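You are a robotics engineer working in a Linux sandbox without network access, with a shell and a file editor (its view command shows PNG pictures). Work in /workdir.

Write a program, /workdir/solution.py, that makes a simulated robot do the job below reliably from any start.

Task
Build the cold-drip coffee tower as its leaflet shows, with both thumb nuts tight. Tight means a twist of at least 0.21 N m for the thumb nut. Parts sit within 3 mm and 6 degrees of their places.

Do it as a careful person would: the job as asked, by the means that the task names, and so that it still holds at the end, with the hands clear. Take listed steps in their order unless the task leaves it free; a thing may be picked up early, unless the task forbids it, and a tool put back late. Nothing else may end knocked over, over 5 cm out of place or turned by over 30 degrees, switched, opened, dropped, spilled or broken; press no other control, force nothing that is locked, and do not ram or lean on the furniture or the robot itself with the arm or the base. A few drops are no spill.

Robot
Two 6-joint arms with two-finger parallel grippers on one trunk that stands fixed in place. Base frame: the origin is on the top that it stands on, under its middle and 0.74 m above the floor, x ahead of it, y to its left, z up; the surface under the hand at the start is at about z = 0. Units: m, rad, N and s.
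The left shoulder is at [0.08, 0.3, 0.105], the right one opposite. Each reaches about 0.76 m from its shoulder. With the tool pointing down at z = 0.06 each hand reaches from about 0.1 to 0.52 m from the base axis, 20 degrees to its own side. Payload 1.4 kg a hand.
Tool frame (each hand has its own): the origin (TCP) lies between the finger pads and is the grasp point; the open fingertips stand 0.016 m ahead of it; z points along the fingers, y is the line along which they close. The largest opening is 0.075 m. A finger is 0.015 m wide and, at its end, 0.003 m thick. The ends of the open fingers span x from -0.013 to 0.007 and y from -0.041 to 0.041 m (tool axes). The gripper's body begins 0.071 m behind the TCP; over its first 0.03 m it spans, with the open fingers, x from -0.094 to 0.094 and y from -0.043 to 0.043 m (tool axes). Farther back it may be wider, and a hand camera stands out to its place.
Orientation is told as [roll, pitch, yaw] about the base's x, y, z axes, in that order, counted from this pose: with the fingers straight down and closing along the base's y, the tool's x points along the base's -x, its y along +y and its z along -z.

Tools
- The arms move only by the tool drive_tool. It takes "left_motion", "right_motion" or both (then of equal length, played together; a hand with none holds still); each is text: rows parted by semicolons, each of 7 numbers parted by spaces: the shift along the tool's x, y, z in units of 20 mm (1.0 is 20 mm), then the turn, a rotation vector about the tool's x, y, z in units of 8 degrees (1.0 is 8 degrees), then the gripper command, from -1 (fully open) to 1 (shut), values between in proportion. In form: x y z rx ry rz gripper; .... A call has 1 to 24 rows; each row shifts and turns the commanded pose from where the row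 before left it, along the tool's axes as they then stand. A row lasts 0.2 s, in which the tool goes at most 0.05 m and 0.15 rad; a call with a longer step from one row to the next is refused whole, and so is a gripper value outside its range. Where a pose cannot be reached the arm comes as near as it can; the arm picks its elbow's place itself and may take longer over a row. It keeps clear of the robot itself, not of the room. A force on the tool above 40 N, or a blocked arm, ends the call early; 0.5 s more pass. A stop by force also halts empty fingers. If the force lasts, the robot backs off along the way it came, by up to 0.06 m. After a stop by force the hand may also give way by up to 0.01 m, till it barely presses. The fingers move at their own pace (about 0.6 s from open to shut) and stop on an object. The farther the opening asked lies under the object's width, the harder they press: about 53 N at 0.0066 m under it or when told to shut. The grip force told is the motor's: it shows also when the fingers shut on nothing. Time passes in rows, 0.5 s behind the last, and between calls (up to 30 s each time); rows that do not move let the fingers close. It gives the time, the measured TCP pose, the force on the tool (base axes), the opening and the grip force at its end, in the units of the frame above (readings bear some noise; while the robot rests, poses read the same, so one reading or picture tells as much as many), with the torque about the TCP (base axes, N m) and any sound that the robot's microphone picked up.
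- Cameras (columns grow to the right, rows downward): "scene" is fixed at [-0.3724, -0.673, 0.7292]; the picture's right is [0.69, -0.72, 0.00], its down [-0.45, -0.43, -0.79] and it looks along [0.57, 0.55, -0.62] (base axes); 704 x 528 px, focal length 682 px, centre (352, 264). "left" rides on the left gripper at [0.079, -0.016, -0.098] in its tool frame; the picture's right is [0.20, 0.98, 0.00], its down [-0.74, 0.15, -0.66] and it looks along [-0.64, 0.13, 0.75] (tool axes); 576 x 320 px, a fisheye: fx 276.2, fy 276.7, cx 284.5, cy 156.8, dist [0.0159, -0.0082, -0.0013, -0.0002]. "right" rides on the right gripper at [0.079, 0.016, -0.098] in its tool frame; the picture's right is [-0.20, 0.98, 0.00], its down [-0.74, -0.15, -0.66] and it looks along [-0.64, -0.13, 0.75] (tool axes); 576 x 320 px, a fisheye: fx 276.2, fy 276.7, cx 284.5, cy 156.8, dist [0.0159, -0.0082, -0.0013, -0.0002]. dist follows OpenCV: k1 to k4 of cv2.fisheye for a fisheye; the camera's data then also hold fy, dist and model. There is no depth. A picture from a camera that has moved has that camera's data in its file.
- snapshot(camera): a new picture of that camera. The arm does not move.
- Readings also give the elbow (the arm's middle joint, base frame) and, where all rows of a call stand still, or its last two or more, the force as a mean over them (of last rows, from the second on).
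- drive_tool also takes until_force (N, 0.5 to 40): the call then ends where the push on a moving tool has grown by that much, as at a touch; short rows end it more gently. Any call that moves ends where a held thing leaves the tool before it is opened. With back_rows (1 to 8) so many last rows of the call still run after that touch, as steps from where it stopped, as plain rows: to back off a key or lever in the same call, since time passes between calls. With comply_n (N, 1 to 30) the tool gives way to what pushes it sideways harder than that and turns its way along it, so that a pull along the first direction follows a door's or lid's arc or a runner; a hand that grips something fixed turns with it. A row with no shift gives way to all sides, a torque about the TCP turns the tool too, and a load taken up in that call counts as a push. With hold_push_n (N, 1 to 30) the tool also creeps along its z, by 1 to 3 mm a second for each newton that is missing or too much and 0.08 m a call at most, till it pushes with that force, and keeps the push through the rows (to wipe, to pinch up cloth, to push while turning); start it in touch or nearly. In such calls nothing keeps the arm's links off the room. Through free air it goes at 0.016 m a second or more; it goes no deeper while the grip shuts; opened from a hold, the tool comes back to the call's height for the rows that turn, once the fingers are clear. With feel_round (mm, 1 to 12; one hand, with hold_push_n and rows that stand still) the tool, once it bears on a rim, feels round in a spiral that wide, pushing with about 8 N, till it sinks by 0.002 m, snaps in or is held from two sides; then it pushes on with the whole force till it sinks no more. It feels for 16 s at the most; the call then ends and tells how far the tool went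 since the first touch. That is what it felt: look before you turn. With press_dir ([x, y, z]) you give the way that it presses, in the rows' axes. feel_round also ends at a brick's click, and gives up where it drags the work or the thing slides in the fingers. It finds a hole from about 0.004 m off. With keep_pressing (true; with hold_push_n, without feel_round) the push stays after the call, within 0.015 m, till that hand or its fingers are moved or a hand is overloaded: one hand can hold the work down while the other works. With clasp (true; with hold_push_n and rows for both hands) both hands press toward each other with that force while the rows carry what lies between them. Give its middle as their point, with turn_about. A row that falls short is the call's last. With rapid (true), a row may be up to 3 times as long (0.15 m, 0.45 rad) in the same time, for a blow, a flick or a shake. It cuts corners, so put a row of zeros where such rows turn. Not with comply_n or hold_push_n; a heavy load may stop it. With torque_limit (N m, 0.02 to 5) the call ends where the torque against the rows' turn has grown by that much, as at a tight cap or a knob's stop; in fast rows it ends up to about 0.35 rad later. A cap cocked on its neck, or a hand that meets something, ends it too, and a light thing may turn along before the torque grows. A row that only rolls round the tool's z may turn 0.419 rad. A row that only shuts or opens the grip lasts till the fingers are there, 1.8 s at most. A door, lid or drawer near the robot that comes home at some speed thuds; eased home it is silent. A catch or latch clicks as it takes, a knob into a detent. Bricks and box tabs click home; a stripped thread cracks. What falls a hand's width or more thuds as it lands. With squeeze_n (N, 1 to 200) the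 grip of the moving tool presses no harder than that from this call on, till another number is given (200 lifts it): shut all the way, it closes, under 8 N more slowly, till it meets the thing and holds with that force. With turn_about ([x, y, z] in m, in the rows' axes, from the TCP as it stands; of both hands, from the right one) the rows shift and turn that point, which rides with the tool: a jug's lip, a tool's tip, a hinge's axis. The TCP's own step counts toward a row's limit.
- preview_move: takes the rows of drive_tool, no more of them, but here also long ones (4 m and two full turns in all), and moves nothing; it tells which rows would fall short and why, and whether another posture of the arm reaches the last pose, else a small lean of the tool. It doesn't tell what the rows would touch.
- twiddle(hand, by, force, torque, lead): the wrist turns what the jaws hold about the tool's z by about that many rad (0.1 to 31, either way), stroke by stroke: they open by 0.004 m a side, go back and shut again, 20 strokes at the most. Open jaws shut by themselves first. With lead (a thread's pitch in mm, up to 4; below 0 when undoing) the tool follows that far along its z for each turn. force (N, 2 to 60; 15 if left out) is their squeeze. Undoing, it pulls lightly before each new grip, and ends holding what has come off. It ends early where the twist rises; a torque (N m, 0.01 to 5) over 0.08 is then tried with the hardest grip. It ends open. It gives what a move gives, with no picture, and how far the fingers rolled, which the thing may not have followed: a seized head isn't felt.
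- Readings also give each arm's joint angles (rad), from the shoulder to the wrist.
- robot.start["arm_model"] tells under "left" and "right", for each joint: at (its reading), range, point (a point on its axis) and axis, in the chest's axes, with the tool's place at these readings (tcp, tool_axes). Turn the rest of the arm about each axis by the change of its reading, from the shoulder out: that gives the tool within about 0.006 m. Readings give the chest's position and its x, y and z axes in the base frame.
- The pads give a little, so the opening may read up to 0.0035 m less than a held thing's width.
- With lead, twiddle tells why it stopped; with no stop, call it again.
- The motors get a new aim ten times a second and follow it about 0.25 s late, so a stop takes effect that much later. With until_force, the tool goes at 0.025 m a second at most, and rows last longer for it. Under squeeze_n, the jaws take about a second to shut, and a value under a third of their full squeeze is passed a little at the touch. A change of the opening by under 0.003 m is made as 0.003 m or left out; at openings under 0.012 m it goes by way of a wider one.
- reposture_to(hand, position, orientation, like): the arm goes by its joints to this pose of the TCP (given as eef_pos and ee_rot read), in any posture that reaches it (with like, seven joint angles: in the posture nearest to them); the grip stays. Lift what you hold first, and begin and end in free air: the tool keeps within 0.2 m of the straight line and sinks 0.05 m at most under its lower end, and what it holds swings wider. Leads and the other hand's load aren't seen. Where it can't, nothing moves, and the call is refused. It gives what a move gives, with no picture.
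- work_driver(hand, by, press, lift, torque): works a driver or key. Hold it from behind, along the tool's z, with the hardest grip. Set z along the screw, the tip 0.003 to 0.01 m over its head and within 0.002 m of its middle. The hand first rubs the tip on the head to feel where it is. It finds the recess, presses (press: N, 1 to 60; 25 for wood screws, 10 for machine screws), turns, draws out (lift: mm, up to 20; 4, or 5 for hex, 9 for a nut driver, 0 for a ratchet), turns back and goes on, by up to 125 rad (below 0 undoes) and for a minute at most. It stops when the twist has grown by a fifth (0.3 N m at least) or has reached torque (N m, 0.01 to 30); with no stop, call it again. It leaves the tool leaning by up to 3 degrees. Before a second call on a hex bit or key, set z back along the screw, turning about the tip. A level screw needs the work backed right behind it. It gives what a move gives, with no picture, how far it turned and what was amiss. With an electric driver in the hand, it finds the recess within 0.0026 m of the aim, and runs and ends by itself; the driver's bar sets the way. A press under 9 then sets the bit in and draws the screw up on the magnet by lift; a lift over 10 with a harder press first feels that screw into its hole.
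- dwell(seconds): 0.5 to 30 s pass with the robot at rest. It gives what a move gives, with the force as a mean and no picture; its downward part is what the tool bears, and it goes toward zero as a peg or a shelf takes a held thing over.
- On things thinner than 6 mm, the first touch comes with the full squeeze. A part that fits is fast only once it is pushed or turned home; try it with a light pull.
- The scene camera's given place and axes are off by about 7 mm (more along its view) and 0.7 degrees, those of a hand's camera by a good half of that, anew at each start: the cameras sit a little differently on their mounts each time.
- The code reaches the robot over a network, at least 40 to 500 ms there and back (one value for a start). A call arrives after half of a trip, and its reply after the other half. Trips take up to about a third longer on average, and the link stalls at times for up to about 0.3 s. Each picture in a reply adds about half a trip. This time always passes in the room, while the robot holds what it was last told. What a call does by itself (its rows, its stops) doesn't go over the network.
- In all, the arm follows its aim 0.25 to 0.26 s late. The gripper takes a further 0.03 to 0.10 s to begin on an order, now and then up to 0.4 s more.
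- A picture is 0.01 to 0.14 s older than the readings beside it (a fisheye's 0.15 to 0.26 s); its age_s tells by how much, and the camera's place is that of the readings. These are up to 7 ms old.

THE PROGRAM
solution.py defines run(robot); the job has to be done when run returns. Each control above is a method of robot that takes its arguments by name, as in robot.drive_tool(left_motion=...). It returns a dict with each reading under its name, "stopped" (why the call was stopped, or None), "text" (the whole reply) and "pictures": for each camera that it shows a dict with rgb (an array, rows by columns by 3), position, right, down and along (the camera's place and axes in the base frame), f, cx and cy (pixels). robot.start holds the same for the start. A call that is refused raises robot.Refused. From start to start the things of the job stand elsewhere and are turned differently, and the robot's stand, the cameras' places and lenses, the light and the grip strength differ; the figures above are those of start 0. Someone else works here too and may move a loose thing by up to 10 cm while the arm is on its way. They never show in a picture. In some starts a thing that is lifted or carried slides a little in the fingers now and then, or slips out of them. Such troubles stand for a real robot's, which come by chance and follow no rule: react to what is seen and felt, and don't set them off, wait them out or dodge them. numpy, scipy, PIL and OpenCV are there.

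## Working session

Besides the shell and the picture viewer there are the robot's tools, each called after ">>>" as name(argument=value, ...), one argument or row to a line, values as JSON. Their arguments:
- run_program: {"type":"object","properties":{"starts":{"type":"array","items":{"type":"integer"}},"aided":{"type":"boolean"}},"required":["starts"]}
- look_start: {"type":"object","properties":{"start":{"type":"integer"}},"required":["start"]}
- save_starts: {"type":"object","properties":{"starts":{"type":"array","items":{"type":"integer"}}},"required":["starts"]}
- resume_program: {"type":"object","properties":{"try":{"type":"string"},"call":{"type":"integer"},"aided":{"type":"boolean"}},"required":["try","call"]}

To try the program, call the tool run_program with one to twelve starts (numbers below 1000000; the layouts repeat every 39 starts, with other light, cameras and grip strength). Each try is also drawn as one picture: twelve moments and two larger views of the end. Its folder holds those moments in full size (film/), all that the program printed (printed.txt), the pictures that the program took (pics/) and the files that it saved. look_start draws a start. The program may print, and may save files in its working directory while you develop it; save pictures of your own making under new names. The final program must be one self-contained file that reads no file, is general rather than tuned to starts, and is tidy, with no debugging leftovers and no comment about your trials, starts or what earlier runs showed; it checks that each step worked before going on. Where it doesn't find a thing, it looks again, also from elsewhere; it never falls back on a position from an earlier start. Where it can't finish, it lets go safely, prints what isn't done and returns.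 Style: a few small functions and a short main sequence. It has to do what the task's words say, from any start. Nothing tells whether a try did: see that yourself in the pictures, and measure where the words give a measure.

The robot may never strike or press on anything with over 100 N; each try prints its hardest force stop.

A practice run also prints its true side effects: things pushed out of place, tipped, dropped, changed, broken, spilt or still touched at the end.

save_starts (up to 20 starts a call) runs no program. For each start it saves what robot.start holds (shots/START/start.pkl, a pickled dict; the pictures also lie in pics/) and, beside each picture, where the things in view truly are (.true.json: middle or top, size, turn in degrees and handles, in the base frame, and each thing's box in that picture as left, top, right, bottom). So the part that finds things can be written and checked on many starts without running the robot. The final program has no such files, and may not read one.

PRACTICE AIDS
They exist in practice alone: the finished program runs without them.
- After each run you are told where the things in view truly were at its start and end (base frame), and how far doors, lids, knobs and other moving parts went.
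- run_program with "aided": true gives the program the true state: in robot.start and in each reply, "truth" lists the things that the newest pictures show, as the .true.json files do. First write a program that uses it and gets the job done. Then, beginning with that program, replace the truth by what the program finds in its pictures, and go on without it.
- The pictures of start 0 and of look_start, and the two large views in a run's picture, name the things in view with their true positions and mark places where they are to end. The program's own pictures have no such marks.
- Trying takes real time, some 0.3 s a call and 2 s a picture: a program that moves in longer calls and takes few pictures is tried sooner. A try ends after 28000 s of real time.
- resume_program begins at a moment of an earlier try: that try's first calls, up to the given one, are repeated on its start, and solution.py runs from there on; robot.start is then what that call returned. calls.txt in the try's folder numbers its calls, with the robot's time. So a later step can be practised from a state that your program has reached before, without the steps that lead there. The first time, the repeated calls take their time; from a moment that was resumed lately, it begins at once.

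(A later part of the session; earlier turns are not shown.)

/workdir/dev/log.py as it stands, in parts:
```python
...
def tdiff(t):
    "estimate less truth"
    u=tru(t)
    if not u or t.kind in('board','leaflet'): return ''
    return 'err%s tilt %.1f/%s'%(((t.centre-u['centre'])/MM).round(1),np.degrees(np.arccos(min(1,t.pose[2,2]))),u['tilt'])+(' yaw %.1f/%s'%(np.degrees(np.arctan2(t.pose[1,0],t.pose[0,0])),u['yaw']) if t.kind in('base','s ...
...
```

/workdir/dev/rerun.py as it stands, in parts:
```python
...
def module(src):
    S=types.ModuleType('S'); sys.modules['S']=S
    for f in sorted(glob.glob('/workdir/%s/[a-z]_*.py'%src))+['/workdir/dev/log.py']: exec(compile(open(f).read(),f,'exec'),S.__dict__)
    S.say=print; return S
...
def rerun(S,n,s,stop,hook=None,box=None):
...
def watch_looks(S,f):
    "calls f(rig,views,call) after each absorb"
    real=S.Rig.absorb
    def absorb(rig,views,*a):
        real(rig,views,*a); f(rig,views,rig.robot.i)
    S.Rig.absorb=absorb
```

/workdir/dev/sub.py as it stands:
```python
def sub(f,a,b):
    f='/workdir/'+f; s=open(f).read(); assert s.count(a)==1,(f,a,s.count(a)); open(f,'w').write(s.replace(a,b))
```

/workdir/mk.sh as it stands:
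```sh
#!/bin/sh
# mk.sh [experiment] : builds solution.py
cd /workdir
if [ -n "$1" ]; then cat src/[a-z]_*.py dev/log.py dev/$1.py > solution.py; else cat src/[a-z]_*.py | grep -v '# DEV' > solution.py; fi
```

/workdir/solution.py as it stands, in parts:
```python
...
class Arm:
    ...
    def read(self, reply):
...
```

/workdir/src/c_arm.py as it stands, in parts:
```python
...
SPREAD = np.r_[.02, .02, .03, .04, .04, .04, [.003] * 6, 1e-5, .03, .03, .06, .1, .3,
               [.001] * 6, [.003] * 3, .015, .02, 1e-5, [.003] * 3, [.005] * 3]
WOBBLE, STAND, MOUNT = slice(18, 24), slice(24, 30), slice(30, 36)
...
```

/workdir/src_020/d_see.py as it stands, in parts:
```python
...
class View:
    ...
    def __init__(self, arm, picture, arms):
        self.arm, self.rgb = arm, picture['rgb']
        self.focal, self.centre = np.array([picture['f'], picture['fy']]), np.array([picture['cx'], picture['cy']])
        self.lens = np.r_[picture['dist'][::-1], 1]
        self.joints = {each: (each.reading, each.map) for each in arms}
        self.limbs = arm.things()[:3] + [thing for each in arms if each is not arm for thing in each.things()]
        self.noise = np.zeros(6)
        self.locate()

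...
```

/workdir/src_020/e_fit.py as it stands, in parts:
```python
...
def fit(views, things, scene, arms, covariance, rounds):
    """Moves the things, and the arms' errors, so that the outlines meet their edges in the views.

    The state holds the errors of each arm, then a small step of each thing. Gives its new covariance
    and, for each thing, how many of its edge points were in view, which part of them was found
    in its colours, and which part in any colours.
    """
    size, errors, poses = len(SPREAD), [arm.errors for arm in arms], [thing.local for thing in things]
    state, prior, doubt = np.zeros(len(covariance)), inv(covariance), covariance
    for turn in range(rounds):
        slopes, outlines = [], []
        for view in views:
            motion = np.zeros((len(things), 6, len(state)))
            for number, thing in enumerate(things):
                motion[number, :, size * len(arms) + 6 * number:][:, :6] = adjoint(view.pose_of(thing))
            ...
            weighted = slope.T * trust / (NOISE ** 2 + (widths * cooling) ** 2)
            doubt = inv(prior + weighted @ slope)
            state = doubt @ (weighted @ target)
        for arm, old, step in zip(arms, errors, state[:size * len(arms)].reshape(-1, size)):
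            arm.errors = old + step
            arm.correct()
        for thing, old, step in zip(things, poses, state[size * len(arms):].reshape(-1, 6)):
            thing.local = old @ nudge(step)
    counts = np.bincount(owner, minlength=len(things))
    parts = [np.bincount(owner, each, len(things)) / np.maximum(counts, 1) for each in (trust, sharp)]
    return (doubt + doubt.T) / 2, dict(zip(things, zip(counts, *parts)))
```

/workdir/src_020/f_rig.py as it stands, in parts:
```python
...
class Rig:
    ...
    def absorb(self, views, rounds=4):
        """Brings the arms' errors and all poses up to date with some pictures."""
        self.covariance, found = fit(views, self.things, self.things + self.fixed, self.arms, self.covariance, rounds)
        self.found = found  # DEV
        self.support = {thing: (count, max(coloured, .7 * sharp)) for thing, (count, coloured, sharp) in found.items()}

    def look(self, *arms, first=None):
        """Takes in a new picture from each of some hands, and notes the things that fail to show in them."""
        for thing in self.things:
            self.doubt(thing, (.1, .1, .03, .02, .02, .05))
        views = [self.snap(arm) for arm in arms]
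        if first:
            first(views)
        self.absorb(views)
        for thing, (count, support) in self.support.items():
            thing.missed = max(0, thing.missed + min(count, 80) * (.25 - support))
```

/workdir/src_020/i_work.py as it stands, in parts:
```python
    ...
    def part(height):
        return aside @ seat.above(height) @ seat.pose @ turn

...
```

```bash
cd /workdir; cat src/g_find.py; cat dev/fake.py; cat dev/log.py; cat dev/lock.py
```

```text
# ---------------------------------------------------------------- finding things

FIXTURES = ('board', 'leaflet')
# How a loose thing may rest: the tilts of its axis, and whether that tilt is free to change.
ATTITUDES = [([0], 0), ([.2, .4, .8], 1), ([np.pi / 2], 0), ([np.pi], 0), ([2.5], 1)]
POSTURES = {'board': 1, 'leaflet': 1, 'base': 2, 'shelf': 2, 'tube': 3, 'lid': 5}


class Votes:
    """For each cell of the space over the table, the share of the views that show each material there."""
    LOW, HIGH = np.array([0, -.7, -.016]), np.array([.68, .76, .104])

    def __init__(self, views, known, cell):
        self.cell, self.shape = cell, ((self.HIGH - self.LOW) / cell).round().astype(int)
        self.shares, depths = np.zeros((self.shape.prod(), len(TINTS)), np.uint8), []
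        coarse = np.mgrid[2:320:4, 2:576:4][::-1].reshape(2, -1).T
        for view in views:
            depth = np.where(view.inside(coarse), view.cast(known + view.limbs, view.rays(coarse))[0], 0)
            depths.append(ndimage.minimum_filter(depth.reshape(80, 144), 3))
        for first in range(0, len(self.shares), 20000):
            cells = self.places(np.arange(first, min(first + 20000, len(self.shares))))
            sums, counts = np.zeros((len(cells), len(TINTS)), int), np.zeros((len(cells), 1))
            for view, depth in zip(views, depths):
                column, row = view.pixels(cells).round().astype(int).T
                seen = np.flatnonzero((column >= 0) & (column < 576) & (row >= 0) & (row < 320))
                seen = seen[norm(cells[seen] - view.pose[:3, 3], axis=1) < depth[row[seen] // 4, column[seen] // 4]]
                sums[seen] += view.materials[row[seen], column[seen]]
                counts[seen] += 1
            self.shares[first:first + 20000] = sums / np.maximum(counts + .5, 2.5)

    def places(self, numbers):
        return np.transpose(np.unravel_index(numbers, self.shape)) * self.cell + self.LOW

    def mismatch(self, poses, points, colours, expected):
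        """How little the votes around each pose follow those that a thing would get: 0 fully, 1 not at all."""
        cells = np.clip(((carry(poses, points) - self.LOW) / self.cell + .5).astype(int), 0, self.shape - 1)
        shares = self.shares[np.ravel_multi_index(np.moveaxis(cells, -1, 0), self.shape), colours] / 255
        pattern = (expected - expected.mean()) / expected.std()
        return 1 - shares @ pattern / len(pattern) / np.hypot(shares.std(-1), .1)


@lru_cache(None)
def template(kind):
    """Points in and around a thing, counted from its middle, each with a colour and the votes that it would get."""
    thing, rng = Thing(kind, shift()), np.random.default_rng(0)
    points = thing.points[rng.integers(len(thing.points), size=9000)]
    points = points + rng.normal(0, {'board': (.06, .06, .004), 'leaflet': .04, 'base': .02}.get(kind, .012), points.shape)
    points = points[(points[:, 2] > -.012) & (points[:, 2] < .09)]
    shares = np.zeros((len(points), len(COLOURS) + 1))
    for heading, tilt in zip(np.arange(24) * 2.4, np.linspace(.3, 1.1, 24)):
        for_each = pointing(np.sin(heading) if kind == 'leaflet' else heading, tilt)[:3, 2]
        eye = thing.middle - for_each * (3 if kind == 'board' else .4)
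        shares[np.arange(len(points)), thing.meet(eye, unit(points - eye))[1]] += 1 / 24
    weights = shares[:, :len(TINTS)].mean(0)
    colours = rng.choice(len(TINTS), len(points), p=unit(weights ** .35 * (weights > .08 * weights.max())) ** 2)
    expected = shares[np.arange(len(points)), colours]
    chosen = rng.choice(len(points), 500, replace=False, p=unit(.3 + abs(expected - .4)) ** 2)
    return points[chosen] - thing.middle, colours[chosen], expected[chosen]


def distinct(poses, costs, count, gap):
    """The numbers of cheap poses that differ in place or in the way they point, with not too many in one place."""
    costs, chosen = costs.copy(), []
    while len(chosen) < count and costs.min() < np.inf:
        chosen.append(costs.argmin())
        turned, away = norm(poses[:, :3, 2:] - poses[chosen[-1], :3, 2:], axis=1).T * [[2], [1 / gap]]
        costs += np.where(np.hypot(turned, away) < 1, np.inf, (away < 4) * .6 / count)
    return chosen


def guesses(votes, kind, tilts, free, rng):
    """The likeliest poses of a kind of thing in one attitude, found by climbing from random ones."""
    thing, (points, colours, expected) = Thing(kind, shift()), template(kind)
    count, size, main = 6000, norm(points, axis=1).mean(), np.bincount(colours, expected).argmax()
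    seeds = votes.places(np.flatnonzero(votes.shares[:, main] > 100))
    if not len(seeds):
        return []
    yaws, rolls = rng.uniform(-np.pi, np.pi, (2, count)) * (.02 if kind in FIXTURES else 1)
    poses = shift(*seeds[rng.integers(len(seeds), size=count)].T) @ spin(2, yaws) @ spin(1, rng.choice(tilts, count)) @ spin(2, rolls)
    poses = poses @ shift(*-rng.choice(points[(colours == main) & (expected > .6)], count).T)
    lowest = poses[:, 2, 3] + (poses[:, 2, :3] @ (thing.points[::1 + len(thing.points) // 80] - thing.middle).T).min(1)
    poses[:, 2, 3] += rng.choice([0] if kind in FIXTURES else [0, .01, .01, .035], count) - lowest
    costs = np.concatenate([votes.mismatch(some, points[:200], colours[:200], expected[:200]) for some in np.split(poses, 12)])
    for keep, rounds, reach in (200, 14, .3), (50, 25, .15), (20, 40, .06):
        poses = poses[distinct(poses, costs, keep, .3 * size)]
        costs = votes.mismatch(poses, points, colours, expected)
        for _ in range(rounds):
            steps = rng.normal(0, reach, (len(poses), 6)) * (rng.random((len(poses), 6)) < .5)
            tried = nudge(steps * ([size, size, 0, 0, 0, .3] if kind in FIXTURES else [size, size, .02, free, free, 1]))
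            tried[:, :3, :3], tried[:, :3, 3] = tried[:, :3, :3] @ poses[:, :3, :3], tried[:, :3, 3] + poses[:, :3, 3]
            new = votes.mismatch(tried, points, colours, expected)
            poses[new < costs], costs = tried[new < costs], np.minimum(new, costs)
    return [(costs[i], poses[i] @ shift(*-thing.middle)) for i in distinct(poses, costs, 7, .5 * size)]


def showing(views, thing, scene):
    """The nearest views in which a thing is mostly in sight."""
    def share(view):
        points = carry(inv(view.pose) @ view.pose_of(thing), thing.points[::1 + len(thing.points) // 40])
        free = view.cast(scene + view.limbs, unit(points))[0] > norm(points, axis=1) - .01
        return (free & view.inside(view.pixels(carry(view.pose, points)))).mean()

    views = sorted(views, key=lambda view: norm(view.pose[:3, 3] - thing.centre))
    return list(islice((view for view in views if share(view) > (.2 if thing.kind in FIXTURES else .45)), 9))


def explained(views, thing, scene):
    """By how much area, on average over the views, a thing makes the pictures look more as they do."""
    gains = [0]
    for view in views:
        spots = view.pixels(carry(view.pose_of(thing), thing.points))
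        low, high = np.clip([spots.min(0), spots.max(0) + 1], 0, [576, 320]).astype(int)
        stride = 1 + int(np.prod(high - low) ** .5 / 50)
        pixels = np.mgrid[low[0]:high[0]:stride, low[1]:high[1]:stride].reshape(2, -1).T
        rays = view.rays(pixels)
        (reach, _, colour), (behind, _, usual) = view.cast([thing], rays), view.cast(scene + view.limbs, rays)
        shown = (reach < behind + .002) & view.inside(pixels)
        likely = np.c_[view.materials[pixels[shown, 1], pixels[shown, 0]] / 255, np.full(shown.sum(), .2)]
        rows = np.arange(len(likely))
        gains.append((likely[rows, colour[shown]] - likely[rows, usual[shown]]) @ (reach[shown] * stride / view.focal[0]) ** 2)
    return sum(gains) / (len(views) + .5)


def plausible(thing, scene):
    """1 for a thing that rests upright on others; less if it hovers, sinks into them or is upside down, and 0 inside them."""
    gap = min(other.distance(carry(thing.pose, thing.points)).min() for other in scene)
    return (.3 + .7 * np.exp(-(gap / .0045) ** 4)) * (.7 if thing.pose[2, 2] < -.2 else 1) * (gap > -.015)


class Guess:
    """A thing fitted alone to the views, starting from a pose, with a score for how well it accounts for them."""

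    def __init__(self, kind, pose, views, scene, level=False):
        self.thing = thing = Thing(kind, pose)
        self.views, self.support, self.clarity = showing(views, thing, scene), 0, 0
        spread = [8, 8, .1, .01, .01, 1.5] if kind in FIXTURES else [3, 3, .2, .05, .05, 5] if level else [3, 3, 3, 5, 5, 5]
        root = adjoint(shift(*thing.middle)) * np.multiply(spread, [MM] * 3 + [DEG] * 3)
        if self.views:
            count, coloured, sharp = fit(self.views, [thing], scene, [], root @ root.T, 4)[1][thing]
            self.support = coloured * count / (count + 20) * (1.12 if level else 1)
            self.clarity = (coloured + sharp) / 2 * count / (count + 20)
        self.rate(scene)

    def rate(self, scene):
        self.area = explained(self.views, self.thing, scene)
        self.score = self.support * self.area * plausible(self.thing, scene)


def levelled(thing, scene):
    """The pose of a nearly upright thing when it stands level on what is under its middle."""
    x, y, z = thing.centre
    heights = [z - other.meet(carry(inv(other.pose), np.array([[x, y, z]]))[0], -other.pose[2:3, :3])[0][0] for other in scene]
    return shift(x, y, max(0, *heights)) @ spin(2, np.arctan2(thing.pose[1, 0], thing.pose[0, 0])) @ shift(*-thing.middle * [1, 1, 0])


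def flipped(thing):
    """A thing's pose with its bulkiest part the other way up."""
    bulk = shift(*max(thing.solids, key=lambda solid: len(solid.points)).ball[0])
    return thing.pose @ bulk @ spin(0, np.pi) @ inv(bulk)


def bore_shade(views, pose):
    """How much darker than its rim the upper mouth of a nut's bore shows; its outline is alike either way up."""
    rings = spin(2, np.arange(12) * np.pi / 6)[:, :3, 0] * np.array([.003, .006])[:, None, None] + [0, 0, .014 * (pose[2, 2] > 0)]
    reds = [ndimage.map_coordinates(view.rgb[..., 0] + 8., view.pixels(carry(pose, np.vstack(rings))).T[::-1], order=1, mode='nearest')
            for view in views]
    return np.diff(np.log(reds).reshape(-1, 2, 12).mean((0, 2)))[0]


def polished(best, scene, rng):
    """The best of a guess and of fits that start near it."""
    kind, middle = best.thing.kind, shift(*best.thing.middle)
    tries, lean = {'board': (12, 0), 'leaflet': (12, 0), 'nut': (36, .6)}.get(kind, (7, .12))
    for _ in range(tries):
        if best.support > .72:
            break
        step = rng.normal(0, [.002, .002, .002, lean, lean, .05] if lean else [.015, .015, 0, 0, 0, .03])
        best = max(best, Guess(kind, best.thing.pose @ middle @ nudge(step) @ inv(middle), best.views, scene), key=lambda guess: guess.score)
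    if best.thing.pose[2, 2] < (.8 if kind == 'nut' else -.2):
        best = max(best, Guess(kind, flipped(best.thing), best.views, scene), key=lambda guess: guess.score)
    if best.thing.pose[2, 2] > .85:
        best = max(best, Guess(kind, levelled(best.thing, scene), best.views, scene, True), key=lambda guess: guess.score)
    return best


def haunts(rig, thing):
    """Where a thing that has gone missing may be: where it was last seen, where it stood before, and in the tower."""
    poses = [] if thing.rested is None else [thing.pose, thing.rested]
    for step in STEPS:
        if poses and step.kind == thing.kind and rig.one('base') in rig.things:
            poses += [rig.one('base').pose @ shift(step.x * MM, 0, z * MM) for z in range(int(step.seat), int(step.rim) + 7, 6)]
    return poses


def find(rig, views, kinds, need):
    """Looks in the views for the lost things of some kinds; tells whether any showed with the needed support."""
    for view in views:
        view.locate()
    scene, wanted, count = rig.things + rig.fixed, [thing for thing in rig.lost if thing.kind in kinds], len(rig.lost)
    cell = .008 if all(thing.kind in ('base', *FIXTURES) for thing in wanted) else .0045
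    votes = Votes(views, [thing for thing in scene if thing.kind not in ('table', 'board')], cell)
    options = [Guess(thing.kind, pose, views, scene) for thing in wanted for pose in haunts(rig, thing)]
    for kind in sorted({thing.kind for thing in wanted}):
        found = [guess for attitude in ATTITUDES[:POSTURES.get(kind, 4)] for guess in guesses(votes, kind, *attitude, rig.rng)]
        options += [Guess(kind, pose, views, scene) for cost, pose in found if cost < min(cost for cost, _ in found) + .27]
    while options:
        best = max(options, key=lambda guess: guess.score)
        options.remove(best)
        best = polished(best, scene, rig.rng) if best.support > .17 and best.score > 0 else best
        rig.guesses = getattr(rig, 'guesses', []) + [best]  # DEV
        if best.support > need and best.score > 0:
            thing = next(thing for thing in rig.lost if thing.kind == best.thing.kind)
            either = best.thing.pose @ spin(2, np.array([0, np.pi]))
            thing.local = thing.rested = max(either, key=lambda pose: np.trace(inv(thing.pose) @ pose))
            thing.unclear = best.support < .52 or thing.pose[2, 2] < -.2 or thing.kind == 'nut'
            best.thing = thing  # DEV
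            rig.lost.remove(thing)
            rig.doubt(thing, (8, 8, .1, .01, .01, 1)) if thing.kind in FIXTURES else rig.loosen(thing, 1.5)
            scene = rig.things + rig.fixed
            options = [guess for guess in options if any(guess.thing.kind == other.kind for other in rig.lost)]
            for guess in options:
                if norm(guess.thing.centre - thing.centre) < .2:
                    guess.rate(scene)
    return len(rig.lost) < count
# kinematic stand-in for the robot, to test programs offline (no vision: fit is stubbed)
import sys; sys.path.insert(0,'/workdir/dev')
from plantest import *
from scipy.spatial.transform import Rotation
class Fake:
    class Refused(Exception): pass
    def __init__(s,start):
        s.start=dict(start); s.r={k:v for k,v in start.items() if k!='pictures'}; s.r['clock']=0; s.T={}; s.plan={h:S.shift(.06,.3*k,.105) for h,k in S.SIDES.items()}; s.width=lambda h:0
        for h in s.plan:
            T=S.shift(*start[h+'_eef_pos']); T[:3,:3]=Rotation.from_euler('xyz',start[h+'_ee_rot']).as_matrix(); s.T[h]=T@S.DOWN
        s.q={h:S.solve(s.plan[h],s.T[h]) for h in s.T}; s.rng=np.random.default_rng(1)
    def drive_tool(s,**k):
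        for h in s.T:
            if h+'_motion' not in k: continue
            rows=np.array([r.split() for r in k[h+'_motion'].split(';')],float); assert len(rows)<=24
            d=np.array([7,14,16,14,14,14])*1e-3*(1+.1*s.rng.normal(size=6))
            for r in rows:
                st=r[:6]*np.repeat([.02,8*S.DEG],3)
                assert S.norm(st[:3])<=.05 and S.norm(st[3:])<=.15,'ROW TOO LONG'
                s.T[h]=s.T[h]@S.nudge(st); a=S.solve(s.plan[h],s.T[h]); assert np.isfinite(a).all(); s.q[h]=np.clip(s.q[h],a-d,a+d)
            T=S.frames(s.plan[h],s.q[h])[-1]
            s.r[h+'_eef_pos']=T[:3,3].tolist(); s.r[h+'_ee_rot']=Rotation.from_matrix((T@S.DOWN)[:3,:3]).as_euler('xyz').tolist(); w=(1-rows[-1,6])/2*.075; s.r[h+'_gripper_width']=w if w>1e-4 else s.width(h)
        s.r['clock']+=.2*len(rows)+.8
        return dict(s.r,stopped='torque' if 'torque_limit' in k and s.tight() else None,text='')
    def reposture_to(s,hand,**k): s.T[hand]=S.frames(s.plan[hand],s.q[hand])[-1]; return dict(s.r,stopped=None,text='')
    def snapshot(s,camera): s.r['clock']+=.4; return dict(pictures={camera:s.start['pictures'][camera]},text='',stopped=None)
def faked(n):
    import os; os.makedirs('/tmp/fk',exist_ok=True); os.chdir('/tmp/fk')
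    rig=setup(n); F=Fake(rig.robot.start); S.L=rig.robot=S.Logged(F); S.say=S.L.say; S.cv2.imwrite=lambda *a:0; S.fit=lambda v,t,s,a,c,r:(c,{x:(200,.7,.7) for x in t})
    take=S.take
    def tk(rig,g,*a): F.width=lambda h:g.width-.001; return take(rig,g,*a)
    S.take=tk; stroke=S.stroke
    def st(rig,arm,nut,*a):
        F.width=lambda h:.026; F.tight=lambda:nut.local[2,3]<.2052; r=stroke(rig,arm,nut,*a); nut.local[2,3]=max(.205,nut.local[2,3]-.001); return .5 if a[1] and F.tight() else r
    S.stroke=st; S.trace()
    for a in rig.arms: rig.follow(a,S.between(a.q,a.q-[0,0,.65,0,0,0])); rig.grip(a,.004)
    return rig
if __name__=='__main__':
    rig=faked(int(sys.argv[1])); S.Rig.__init__=lambda self,robot:vars(self).update(vars(rig)); S.take_stock=lambda r:None
    if len(sys.argv)>2: exec(open("/workdir/dev/%s.py"%sys.argv[2]).read(),S.__dict__)
    S.final(S.L); print(S.L.clock,time.time()-S.L.t0,len(S.L.log))


import pickle, time, traceback, json, os
CAP=[2900]
class Logged:
    """dev only: logs every call and keeps the pictures"""
    def __init__(s,robot):
        s.robot=robot; s.start=robot.start; s.Refused=robot.Refused; s.truth=robot.start.get('truth'); s.t0=time.time()
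        s.log=[('start',{},dict(robot.start,pictures={c:dict(p,rgb=None) for c,p in robot.start.get('pictures',{}).items()}),None)]; s.out=open('out.txt','w'); s.clock=0
        for c,p in robot.start.get('pictures',{}).items(): cv2.imwrite('s_%s.png'%c,p['rgb'][...,::-1])
    def say(s,*a): print('[%d t=%.0f r=%.0f]'%(len(s.log)-1,s.clock,time.time()-s.t0),*a,file=s.out,flush=True)
    def __getattr__(s,name):
        def call(**k):
            if s.clock>CAP[0]: raise TimeoutError('dev cap')
            r=getattr(s.robot,name)(**k); s.truth=r.get('truth',s.truth); s.clock=r.get('clock',s.clock)
            for c,p in r.get('pictures',{}).items(): cv2.imwrite('v%04d.png'%len(s.log),p['rgb'][...,::-1])
            s.log.append((name,k,dict(r,pictures={c:dict(p,rgb=None) for c,p in r.get('pictures',{}).items()}),None))
            ex=[l for l in r['text'].split('\n') if l and not l.startswith(('left_','right_','chest','clock','taken','left joints allow','right joints allow','head pan'))]
            if ex: s.say('   #',name,ex)
            return r
        return call
    def save(s): pickle.dump(s.log,open('log.pkl','wb'))
KINDS={'tower base':'base','coffee carafe':'carafe','spacer tube':'tube','tower shelf':'shelf','grounds cylinder':'grounds','coffee strainer':'strainer','water flask':'flask','flask lid':'lid','thumb nut':'nut','blue work board':'board','coffee tower leaflet':'leaflet'}
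def true_things(truth):
    out=[]
    for t in truth:
        if t['name'] not in KINDS: continue
        k=KINDS[t['name']]; yaw=t['yaw']*DEG+(np.pi/2 if k in('board','leaflet') else 0)
        out.append(Thing(k,shift(*t['centre'])@spin(2,yaw)@shift(z=-t['size'][2]/2))); out[-1].truth=t
    return out
def mmdeg(p): return (step_of(p)/np.repeat([MM,DEG],3)).round(1).tolist()
def tru(t):
    T=[u for u in (L.truth or []) if KINDS.get(u['name'])==t.kind]
    return min(T,key=lambda u:norm(t.centre-u['centre']),default=None)
def tdiff(t):
    "estimate less truth"
    u=tru(t)
    if not u or t.kind in('board','leaflet'): return ''
    return 'err%s tilt %.1f/%s'%(((t.centre-u['centre'])/MM).round(1),np.degrees(np.arccos(min(1,t.pose[2,2]))),u['tilt'])+(' yaw %.1f/%s'%(np.degrees(np.arctan2(t.pose[1,0],t.pose[0,0])),u['yaw']) if t.kind in('base','shelf') else '')
def toff(rig,t):
    u,b=tru(t),tru(rig.one('base'))
    return 'true%s'%((rig.one('base').pose[:3,:2].T@(np.array(u['centre'])-b['centre']))/MM).round(1) if u and b else ''
FOCUS=[None]
def last(): return [e[2] for e in L.log[-30:] if 'left_force' in e[2]][-1]
def trace():
    G=globals()
    def wrap(owner,name,after,before=None):
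        f=getattr(owner,name) if owner else G[name]
        def g(*a,**k):
            n=len(L.log)
            if before: before(*a,**k)
            r=f(*a,**k)
            if after: after(r,len(L.log)-n,*a,**k)
            return r
        setattr(owner,name,g) if owner else G.__setitem__(name,g)
    def looked(r,n,rig,*arms,**k):
        t=FOCUS[0]; b=rig.one('base'); s=lambda t:'%d/%.2f'%rig.support.get(t,(0,0))
        if t is None: return
        rel=inv(b.pose)@t.pose; near=abs(rel[1,3])<.02 and abs(rel[0,3])<.1
        say('  look',''.join(a.name[0] for a in arms),t.kind,s(t),tdiff(t),*(('| at',(rel[:3,3]/MM).round(1),'lean',(rel[:2,2]/DEG).round(1),'yaw %.1f'%np.degrees(np.arctan(rel[1,0]/rel[0,0])) if t.kind=='shelf' else '','| base',s(b),tdiff(b)) if near else ()),
            *['MISS %s %.0f %s'%(x.kind,x.missed,s(x)) for x in rig.things if x.missed>4 and x.kind not in FIXTURES])
    def stroked(r,n,rig,arm,nut,*a,**k):
        e=[e[2] for e in L.log[-n:-1] if e[0]=='drive_tool'][-1]; u=tru(nut) or {}; b=tru(nut.holder) or {}
        say('  STROKE %.0f'%np.degrees(rig.turned),'firm' if a[1] else 'free','z %.2f'%(nut.local[2,3]/MM),'w',e[arm.name+'_gripper_width'],e[arm.name+'_grasp_force'],'F',e[arm.name+'_force'],'M',e[arm.name+'_wrist_torque'][2],'before: nut',u.get('centre'),u.get('yaw'),'base',b.get('centre'),b.get('yaw'),b.get('tilt'),'TW',(np.array(rig.twists[1:])*100).round().astype(int).tolist() if a[1] else '')
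    def stock(r,n,rig,*a): say('STOCK lost',[t.kind for t in rig.lost],'; '.join('%s %.2f%s %s'%(t.kind,rig.support.get(t,(0,0))[1],'?'*int(t.unclear),tdiff(t)) for t in rig.things))
    wrap(Rig,'look',looked)
    wrap(Rig,'creep',lambda r,n,rig,arm,goal,pts,tol:say('  creep',n,'miss',((carry(arm.pose@inv(goal),np.array(pts))-pts)/MM).round(1).tolist()))
    wrap(Rig,'slide',lambda r,n,rig,arm,goal,**k:say('  slide miss',((arm.pose-goal)[:3,3]/MM).round(1),'F',last()[arm.name+'_force']))
    wrap(Rig,'grip',lambda r,n,rig,arm,o,**k:say('  grip',arm.name[0],'%.1f -> %.1f'%(o/MM,arm.width/MM),last()[arm.name+'_grasp_force']))
    wrap(Rig,'lose',None,lambda rig,t:say('LOSE',t.kind,t.missed,rig.support.get(t),tdiff(t)))
    wrap(None,'take',lambda r,n,rig,g:say('  held off plan',mmdeg(g.thing.local@g.pose)),lambda rig,g:(FOCUS.__setitem__(0,g.thing),say('TAKE',g.thing.kind,g.arm.name,'cost %.1f'%g.cost,'at',g.pose[:3,3]/MM,'t %.0f'%np.degrees(np.arccos(-g.pose[2,2])))))
    wrap(None,'enter',lambda r,n,*a:say(' ENTERED',r),lambda rig,arm,seat,turn,drop,*a:say(' ENTER',seat.kind,'drop',drop))
    wrap(None,'release',None,lambda rig,arm,pose:say(' RELEASE off',mmdeg(inv(pose)@arm.held.pose)))
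    wrap(None,'set_down',None,lambda *a:say('SET DOWN'))
    wrap(None,'inspect',lambda r,n,rig,t:say(' INSPECTED',t.kind,tdiff(t)),lambda rig,t:say('INSPECT',t.kind,tdiff(t)))
    wrap(None,'sweep',lambda r,n,*a:say(' SWEEP %.0f'%np.degrees(r[0]),r[1].name,'t %.0f'%np.degrees(np.arccos(-r[2][2,2]))))
    wrap(None,'stroke',stroked); wrap(None,'search',stock)
    if 'centre' in G: wrap(None,'centre',lambda r,n,rig,v,i:say(' CENTRED',*['%s %s %s'%(t.kind,(off_axis(rig,t)/MM).round(1),toff(rig,t)) for t in (v,i)]),lambda rig,v,i:(FOCUS.__setitem__(0,v),say('CENTRE',*['%s %s %s'%(t.kind,(off_axis(rig,t)/MM).round(1),toff(rig,t)) for t in (v,i)])))
    wrap(None,'recover',None,lambda rig:say('RECOVER',rig.setbacks))
    wrap(None,'review',lambda r,n,rig,parts:say('REVIEW',r,'; '.join('%s %s m%.0f'%(p.kind,((p.local[:3,3]/MM)-[s.x,0,s.seat]).round(1),p.missed) for s,p in parts.items())))
    def persisted(r,n,rig,action,subject):
        PARTS.append((action.__name__,r)); say('DONE',action.__name__,subject.kind,'setbacks',rig.setbacks,tdiff(r),(r.local[:3,3]/MM).round(1)); checkpoint(rig,len(PARTS))
    wrap(None,'persist',persisted); wrap(None,'take_stock',lambda r,n,rig:checkpoint(rig,0))
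    G['print']=lambda *a,**k:(PRINT(*a,**k),k or say('PRINT',*a,traceback.format_exc() if isinstance(__import__('sys').exc_info()[1],ValueError) else ''))
PARTS=[]; PRINT=print
def checkpoint(rig,tag):
    memo={}
    def enc(o):
        if isinstance(o,(Arm,Thing,Rig)):
            if id(o) not in memo:
                memo[id(o)]=[type(o).__name__,None]; memo[id(o)][1]={k:enc(v) for k,v in vars(o).items() if k not in('solids','points','middle','robot','guesses','found')}
            return ('@',id(o))
        if isinstance(o,Grasp): return ('G',[enc(x) for x in o])
        if isinstance(o,(list,tuple)): return ('L',[enc(x) for x in o])
        if isinstance(o,dict): return ('D',[(enc(k),enc(v)) for k,v in o.items()])
        return o
    root=enc([rig,PARTS]); pickle.dump((root,memo,len(L.log)-1),open('ck_%s.pkl'%tag,'wb')); say('CHECKPOINT',tag,'cpu %.0f'%time.process_time(),'MB',__import__('resource').getrusage(0).ru_maxrss//1024); L.save()
def restore(robot,data):
    root,memo,_=data; objs={i:object.__new__(globals()[c]) for i,(c,_) in memo.items()}
    def dec(o):
        if not isinstance(o,tuple): return o
        return objs[o[1]] if o[0]=='@' else Grasp(*map(dec,o[1])) if o[0]=='G' else [dec(x) for x in o[1]] if o[0]=='L' else {dec(k):dec(v) for k,v in o[1]}
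    for i,(c,v) in memo.items():
        if c in('Thing','Seat'): Thing.__init__(objs[i],v['kind'],None)
        vars(objs[i]).update({k:dec(x) for k,x in v.items()})
    rig,parts=dec(root); rig.robot=robot; rig.support={k:tuple(v) for k,v in rig.support.items()}; return rig,parts
def resumed(data):
    "makes run() go on from a checkpoint"
    G=globals(); rig,parts=restore(L,data); real,todo=G['persist'],list(parts); PARTS.extend(parts)
    Rig.__init__=lambda self,robot:vars(self).update(vars(rig)); G['take_stock']=lambda rig:None
    G['persist']=lambda *a:todo.pop(0)[1] if todo else real(*a)
main=final=run
def run(robot):
    global say, L
    np.set_printoptions(precision=4,suppress=True,linewidth=200)
    L=Logged(robot); say=L.say
    try: trace(); main(L)
    except Exception: say(traceback.format_exc()); PRINT('CRASH')
    L.save()
# per view: the support after the update, and after a loose fit of the arm's wobble alone
import sys,re,copy; sys.path.insert(0,'/workdir/dev')
from rerun import *
for a in sys.argv[1:]:
    run,s=map(int,a.split(':')); S=module('src_%03d'%run); S.say=S.print=lambda *a:0; R=[]
    def sup(rig,v):
        v.locate(); o=S.Outline(v,rig.things,rig.things+rig.fixed); o.search(4); sh=(o.strength*np.exp(-o.found**2)).sum(1); return len(sh),(sh/(sh+.15)).mean() if len(sh) else 0
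    def seen(rig,views,i):
        if len(views)>2: return
        for v in views:
            n,p=sup(rig,v); q=p; e=np.zeros(6)
            if p<.45 and n>40:
                E=[x.errors for x in rig.arms]; P=[t.local for t in rig.things]; C=rig.covariance.copy(); w=rig.arms.index(v.arm)*36+np.r_[S.WOBBLE]; C[w,w]+=.008**2
                S.fit([v],rig.things,rig.things+rig.fixed,rig.arms,C,4); q=sup(rig,v)[1]; e=(v.arm.errors-E[rig.arms.index(v.arm)])[S.WOBBLE]
                for x,y in zip(rig.arms,E): x.errors=y; x.correct()
                for x,y in zip(rig.things,P): x.local=y
            R.append((i,n,p,q,*e,*v.arm.q))
    watch_looks(S,seen); txt=open(folder(run,s)+'/out.txt').read(); ck={int(b):int(a) for a,b in re.findall(r'\[(\d+) t.*CHECKPOINT (\d+)',txt)}
    for k in sorted(ck):
        if k in (10,12,15): continue
        try: rerun(S,run,s,ck.get(k+1,ck[k]+40))
        except Exception as e: print(a,k,repr(e))
    R=np.array(R); np.save('/tmp/lock_%d.npy'%s,R); B=R[R[:,3]>R[:,2]+.15]
    print(a,len(R),np.percentile(R[R[:,1]>40,2],[2,10,50]).round(2),'relocked',[(int(r[0]),int(r[1]),round(float(r[2]),2),round(float(r[3]),2)) for r in B],flush=True)
```

```bash
cd /workdir; cat dev/rerun.py; cat dev/sub.py; cat dev/errs.py; cat dev/x19.py; cat dev/full.py; diff -r src src_020; df -h /workdir | tail -1; du -sh runs
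```

```text
# exact replay of a logged run from a checkpoint with the code of that run (src_NNN); stops at a call and hands over the live state
import sys,types,glob,pickle,numpy as np,cv2
sys.path.insert(0,'/workdir/dev')
from view import sheet,folder
np.set_printoptions(precision=4,suppress=True,linewidth=200)
def module(src):
    S=types.ModuleType('S'); sys.modules['S']=S
    for f in sorted(glob.glob('/workdir/%s/[a-z]_*.py'%src))+['/workdir/dev/log.py']: exec(compile(open(f).read(),f,'exec'),S.__dict__)
    S.say=print; return S
class Halt(BaseException): pass
class Tape:
    class Refused(Exception): pass
    def __init__(s,d,i,stop,hook): s.d,s.i,s.stop,s.hook=d,i,stop,hook; s.log=pickle.load(open(d+'/log.pkl','rb')); s.truth=None; s.off=None
    def __getattr__(s,name):
        def call(**k):
            s.i+=1
            if s.i>s.stop: raise Halt
            n,kk,r,_=s.log[s.i]; assert n==name,(s.i,n,name)
            if kk!=k and not s.off: s.off=s.i; print('differs from',s.i)
            s.truth=r.get('truth',s.truth)
            if s.hook: s.hook(s.i,name,k,r)
            return dict(r,pictures={c:dict(p,rgb=cv2.imread(s.d+'/v%04d.png'%s.i)[...,::-1].copy()) for c,p in r.get('pictures',{}).items()})
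        return call
def rerun(S,n,s,stop,hook=None,box=None):
    "runs till the call after `stop` is about to be made; gives the rig and the frames' locals"
    d=folder(n,s); data=max([c for c in (pickle.load(open(f,'rb')) for f in glob.glob(d+'/ck_*.pkl')) if c[2]<stop],key=lambda c:c[2])
    tape=S.L=Tape(d,data[2],stop,hook); rig,parts=S.restore(tape,data); todo=list(parts)
    if box is not None: box.append(rig)
    try:
        for step in S.STEPS:
            part=todo.pop(0)[1] if todo else S.persist(rig,S.mount,step)
            if step.kind=='nut': todo.pop(0) if todo else S.persist(rig,S.screw,part)
    except Halt:
        tb=sys.exc_info()[2]; F={}
        while tb: F[tb.tb_frame.f_code.co_name]=dict(tb.tb_frame.f_locals); tb=tb.tb_next
        return rig,F
def overlay(S,v,things,scene,k=6,at=None,r=45,gam=.8):
    v.locate(); o=S.Outline(v,things,scene); o.search(4); m=cv2.resize((255*(v.rgb/255.)**gam).astype('u1'),None,fx=k,fy=k,interpolation=cv2.INTER_CUBIC)
    good=((o.strength*np.exp(-o.found**2)).sum(1)>.15)
    for p,g in zip(o.pixels,good): cv2.circle(m,tuple(((p+.5)*k*16-8).round().astype(int)),20,(0,255,0) if g else (255,0,0),-1,cv2.LINE_AA,4)
    if at is not None:
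        c=(v.pixels(np.array([at]))[0]*k).astype(int).clip(-200,3600); r*=k; m=np.pad(m,((r+900,r+1900),(r+900,r+900),(0,0)))[c[1]+900:c[1]+900+2*r,c[0]+900:c[0]+900+2*r]
    return np.ascontiguousarray(m[::-1,::-1])
def watch_looks(S,f):
    "calls f(rig,views,call) after each absorb"
    real=S.Rig.absorb
    def absorb(rig,views,*a):
        real(rig,views,*a); f(rig,views,rig.robot.i)
    S.Rig.absorb=absorb
def sub(f,a,b):
    f='/workdir/'+f; s=open(f).read(); assert s.count(a)==1,(f,a,s.count(a)); open(f,'w').write(s.replace(a,b))
# true lateral errors of the middle parts against the tower's axis (from the tubes), and the base's travel
import sys,pickle,numpy as np,glob
for d in sorted(glob.glob('/workdir/runs/%s_start*'%sys.argv[1])):
    log=pickle.load(open(d+'/log.pkl','rb')); last={}; track=[]
    for i,e in enumerate(log):
        T=e[2].get('truth') or []
        for t in T:
            if t['name']=='tower base': track.append((i,np.array(t['centre']),t['yaw'],t['tilt']))
        if i>len(log)-40:
            for t in T: last[t['name'],round(t['centre'][2]/.03),round(t['centre'][0]/.1),round(t['centre'][1]/.1)]=t
    by=lambda n:np.array([t['centre'] for k,t in last.items() if k[0]==n])
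    sh=by('tower shelf'); lo,hi=sh[sh[:,2].argmin()],sh[sh[:,2].argmax()]; b=by('tower base')[-1]
    ax=(hi-lo)/np.linalg.norm(hi-lo) if track[-1][3]>0 else np.array([0,0,1.]); o=lo if track[-1][3]>0 else b
    s=''
    for n in 'coffee carafe','grounds cylinder','coffee strainer','water flask','flask lid':
        p=by(n)[-1]-o; s+=' %s %.1f/%d'%(n.split()[n[0] in 'cwf'][:4],1e3*np.linalg.norm(p-ax*(p@ax)),[t for k,t in last.items() if k[0]==n][-1]['tilt'])
    jumps=[(b[0],int(1e3*np.linalg.norm(a[1]-b[1])),b[2]-a[2]) for a,b in zip(track,track[1:]) if np.linalg.norm(a[1]-b[1])>.0025 or abs(a[2]-b[2])>1.5]
    print(d[-7:],s,'| base tilt',track[0][3],track[-1][3],'jumps',jumps)
CAP[0]=3600
real_finish=finish
def finish(rig,parts):
    review(rig,parts)
    for step in STEPS:
        if step.within:
            try: centre(rig,rig.one(step.within),parts[step])
            except Trouble as trouble:
                print('Setback at the %s: %s.' % (step.within, trouble))
                for arm in rig.arms: back_off(rig,arm)
            if step.kind=='strainer': review(rig,parts)
    return real_finish(rig,parts)

diff -r src/c_arm.py src_020/c_arm.py
192,196c192,193
<     """Corners of a clear joint path, by growing a tree from either end.
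< 
<     The room has to widen with the distance from the ends, but ever more slowly while no path is found.
<     """
<     ends, widening = np.array([start, goal]), .05
---
>     """Corners of a clear joint path, by growing a tree from either end."""
>     ends = np.array([start, goal])
202c199
<         need = np.minimum((np.minimum(rooms, .003) - .001 + widening * away).min(1), .012)
---
>         need = np.minimum((np.minimum(rooms, .003) - .001 + .05 * away).min(1), .012)
214c211
<         grown, other, widening = trees[attempt % 2], trees[1 - attempt % 2], .05 / (1 + (attempt / 500) ** 3)
---
>         grown, other = trees[attempt % 2], trees[1 - attempt % 2]
217,218c214,215
<         q = lifted if attempt % 3 == 0 else node + rng.normal([0, -.2, -.2, 0, 0, 0], .3) * rng.uniform(.1, 1.5)
<         limb = space(q) > .1 * widening and branch(grown, q)
---
>         q = lifted if attempt % 3 == 0 else node + rng.normal([0, -.2, -.2, 0, 0, 0], .3) * rng.uniform(.2, 1.5)
>         limb = space(q) > .005 and branch(grown, q)
diff -r src/y_job.py src_020/y_job.py
114c114
<         if .0017 < norm(off_axis(rig, parts[step])) < .006:
---
>         if .0022 < norm(off_axis(rig, parts[step])) < .006:
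/dev/vda        252G   13G   69G  16% /
11G	runs
```

```bash
cd /workdir; export OMP_NUM_THREADS=1 OPENBLAS_NUM_THREADS=1; cat > /tmp/e.py <<'E'
import sys; sys.path.insert(0,'/workdir/dev')
from sub import sub
sub('src/e_fit.py',"""    counts = np.bincount(owner, minlength=len(things))
""","""    for view, part in zip(views, np.split(trust, np.cumsum([len(each) for each in slopes]))):
        view.astray = len(part) > 60 and part.mean() < .33
    counts = np.bincount(owner, minlength=len(things))
""")
sub('src/e_fit.py',"""    in its colours, and which part in any colours.
""","""    in its colours, and which part in any colours. A view whose edges mostly fail to meet is marked as astray.
""")
sub('src/d_see.py',"self.noise = np.zeros(6)\n","self.noise, self.astray = np.zeros(6), False\n")
sub('src/f_rig.py',"""        self.absorb(views)
        for thing, (count""","""        self.absorb(views)
        for view in [view for view in views if view.astray]:
            wobble = self.arms.index(view.arm) * len(SPREAD) + np.r_[WOBBLE]
            self.covariance[wobble, wobble] += .008 ** 2
            self.absorb(views)
        for thing, (count""")
E
python3 /tmp/e.py
cat > /tmp/t.py <<'E'
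import sys; sys.path.insert(0,'/workdir/dev')
from rerun import *
for s,lo,hi in (122,410,436),(142,390,404):
    S=module('src'); S.say=lambda *a:0
    def seen(rig,views,i):
        if i>=lo: print(s,i,[(v.arm.name[0],bool(v.astray)) for v in views],' '.join('%s %d/%.2f'%(t.kind[:4],*rig.support[t]) for t in rig.things if rig.support[t][0]>25), [(t.kind,S.tdiff(t)) for t in rig.things if t.holder in rig.arms])
    watch_looks(S,seen)
    try: rerun(S,20,s,hi)
    except AssertionError as e: print('diverged',e)
E
timeout 550 python3 /tmp/t.py 2>&1 | cut -c1-230
```

```text
122 410 [('l', False)] boar 62/0.58 base 44/0.71 shel 77/0.71 shel 284/0.56 cara 132/0.56 tube 49/0.70 tube 35/0.81 nut 31/0.49 []
122 413 [('l', False)] boar 81/0.70 shel 131/0.71 shel 199/0.73 flas 30/0.80 grou 81/0.60 cara 189/0.59 stra 30/0.60 tube 63/0.74 tube 46/0.76 [('shelf', 'err[5.6 0.6 1.1] tilt 14.7/15 yaw -80.2/100.0')]
differs from 414
diverged (417, 'drive_tool', 'snapshot')
differs from 398
142 399 [('r', True)] boar 123/0.23 base 97/0.15 leaf 35/0.14 shel 74/0.16 flas 79/0.10 grou 64/0.27 cara 72/0.19 stra 34/0.39 tube 44/0.06 tube 29/0.03 tube 26/0.09 []
142 399 [('r', False)] boar 119/0.84 base 102/0.55 leaf 28/0.45 shel 70/0.72 flas 81/0.72 grou 65/0.64 cara 71/0.66 stra 35/0.48 tube 41/0.59 tube 32/0.77 []
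142 401 [('r', False)] boar 194/0.76 base 115/0.55 leaf 31/0.37 shel 90/0.67 flas 96/0.55 grou 100/0.68 cara 135/0.69 lid 79/0.65 tube 35/0.79 tube 35/0.67 tube 47/0.64 tube 70/0.85 []
142 403 [('r', False)] boar 192/0.81 base 118/0.60 leaf 28/0.29 shel 238/0.75 flas 97/0.65 grou 116/0.72 cara 137/0.63 lid 102/0.70 tube 27/0.69 tube 49/0.72 tube 78/0.84 []
```

```bash
cd /workdir; export OMP_NUM_THREADS=1 OPENBLAS_NUM_THREADS=1; rm -rf src_tmp; cp -r src src_tmp; cp src_020/c_arm.py src_tmp/; sed -i "s/module('src')/module('src_tmp')/; s/(122,410,436),(142,390,404)/(122,414,436),/" /tmp/t.py; timeout 550 python3 /tmp/t.py 2>&1 | cut -c1-260; rm -rf src_tmp
```

```text
122 419 [('l', False), ('r', True)] boar 118/0.39 base 41/0.29 leaf 43/0.21 shel 30/0.27 shel 397/0.56 grou 41/0.33 tube 45/0.58 tube 55/0.46 [('shelf', 'err[5.3 0.9 2. ] tilt 0.5/1 yaw -89.6/90.0')]
122 419 [('l', False), ('r', False)] boar 122/0.68 base 41/0.48 leaf 44/0.20 shel 34/0.72 shel 390/0.74 grou 37/0.61 tube 43/0.64 tube 49/0.58 [('shelf', 'err[5.3 1.  2.2] tilt 0.5/1 yaw -89.6/90.0')]
differs from 420
122 423 [('l', False), ('r', False)] boar 123/0.72 base 31/0.25 leaf 46/0.20 shel 34/0.66 shel 393/0.74 grou 37/0.64 tube 43/0.60 tube 62/0.58 [('shelf', 'err[5.7 1.3 1.7] tilt 0.3/0 yaw -89.6/90.0')]
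122 425 [('l', False), ('r', False)] boar 125/0.69 base 29/0.42 leaf 45/0.19 shel 34/0.68 shel 392/0.74 grou 37/0.61 tube 43/0.63 tube 63/0.59 [('shelf', 'err[5.7 1.2 1.9] tilt 0.3/0 yaw -89.6/90.0')]
122 428 [('l', False), ('r', False)] boar 138/0.70 leaf 57/0.24 shel 29/0.82 shel 365/0.75 grou 36/0.62 lid 36/0.74 tube 43/0.64 tube 57/0.63 [('shelf', 'err[5.6 1.3 1.6] tilt 0.2/1 yaw -89.7/90.0')]
122 431 [('l', False), ('r', False)] boar 136/0.70 base 41/0.40 leaf 42/0.25 shel 28/0.79 shel 370/0.75 grou 37/0.64 lid 40/0.75 tube 34/0.65 tube 48/0.68 [('shelf', 'err[5.3 0.7 1.5] tilt 0.2/1 yaw -89.8/90.0')]
122 435 [('l', False), ('r', False)] boar 176/0.75 base 41/0.45 leaf 56/0.21 shel 32/0.73 shel 295/0.75 flas 53/0.72 grou 35/0.67 tube 34/0.67 tube 40/0.71 nut 43/0.78 []
```

```bash
cd /workdir; export OMP_NUM_THREADS=1 OPENBLAS_NUM_THREADS=1; ./mk.sh full; (timeout 500 python3 dev/fake.py 7 2>&1 | tail -3 | cut -c1-200) & (timeout 500 python3 dev/fake.py 19 x19 2>&1 | tail -3| cut -c1-200); wait
```

```text
The tower is built.
1213.399999999997 51.06294918060303 732
The tower is built.
1068.1999999999973 52.63843059539795 675
```

```bash
cd /workdir; rm -rf src_021; cp -r src src_021; ./mk.sh full; python3 -c "import ast;ast.parse(open('solution.py').read())"; free -m | head -2
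```

```text
               total        used        free      shared  buff/cache   available
Mem:            3984         446        3199          13         634        3537
```

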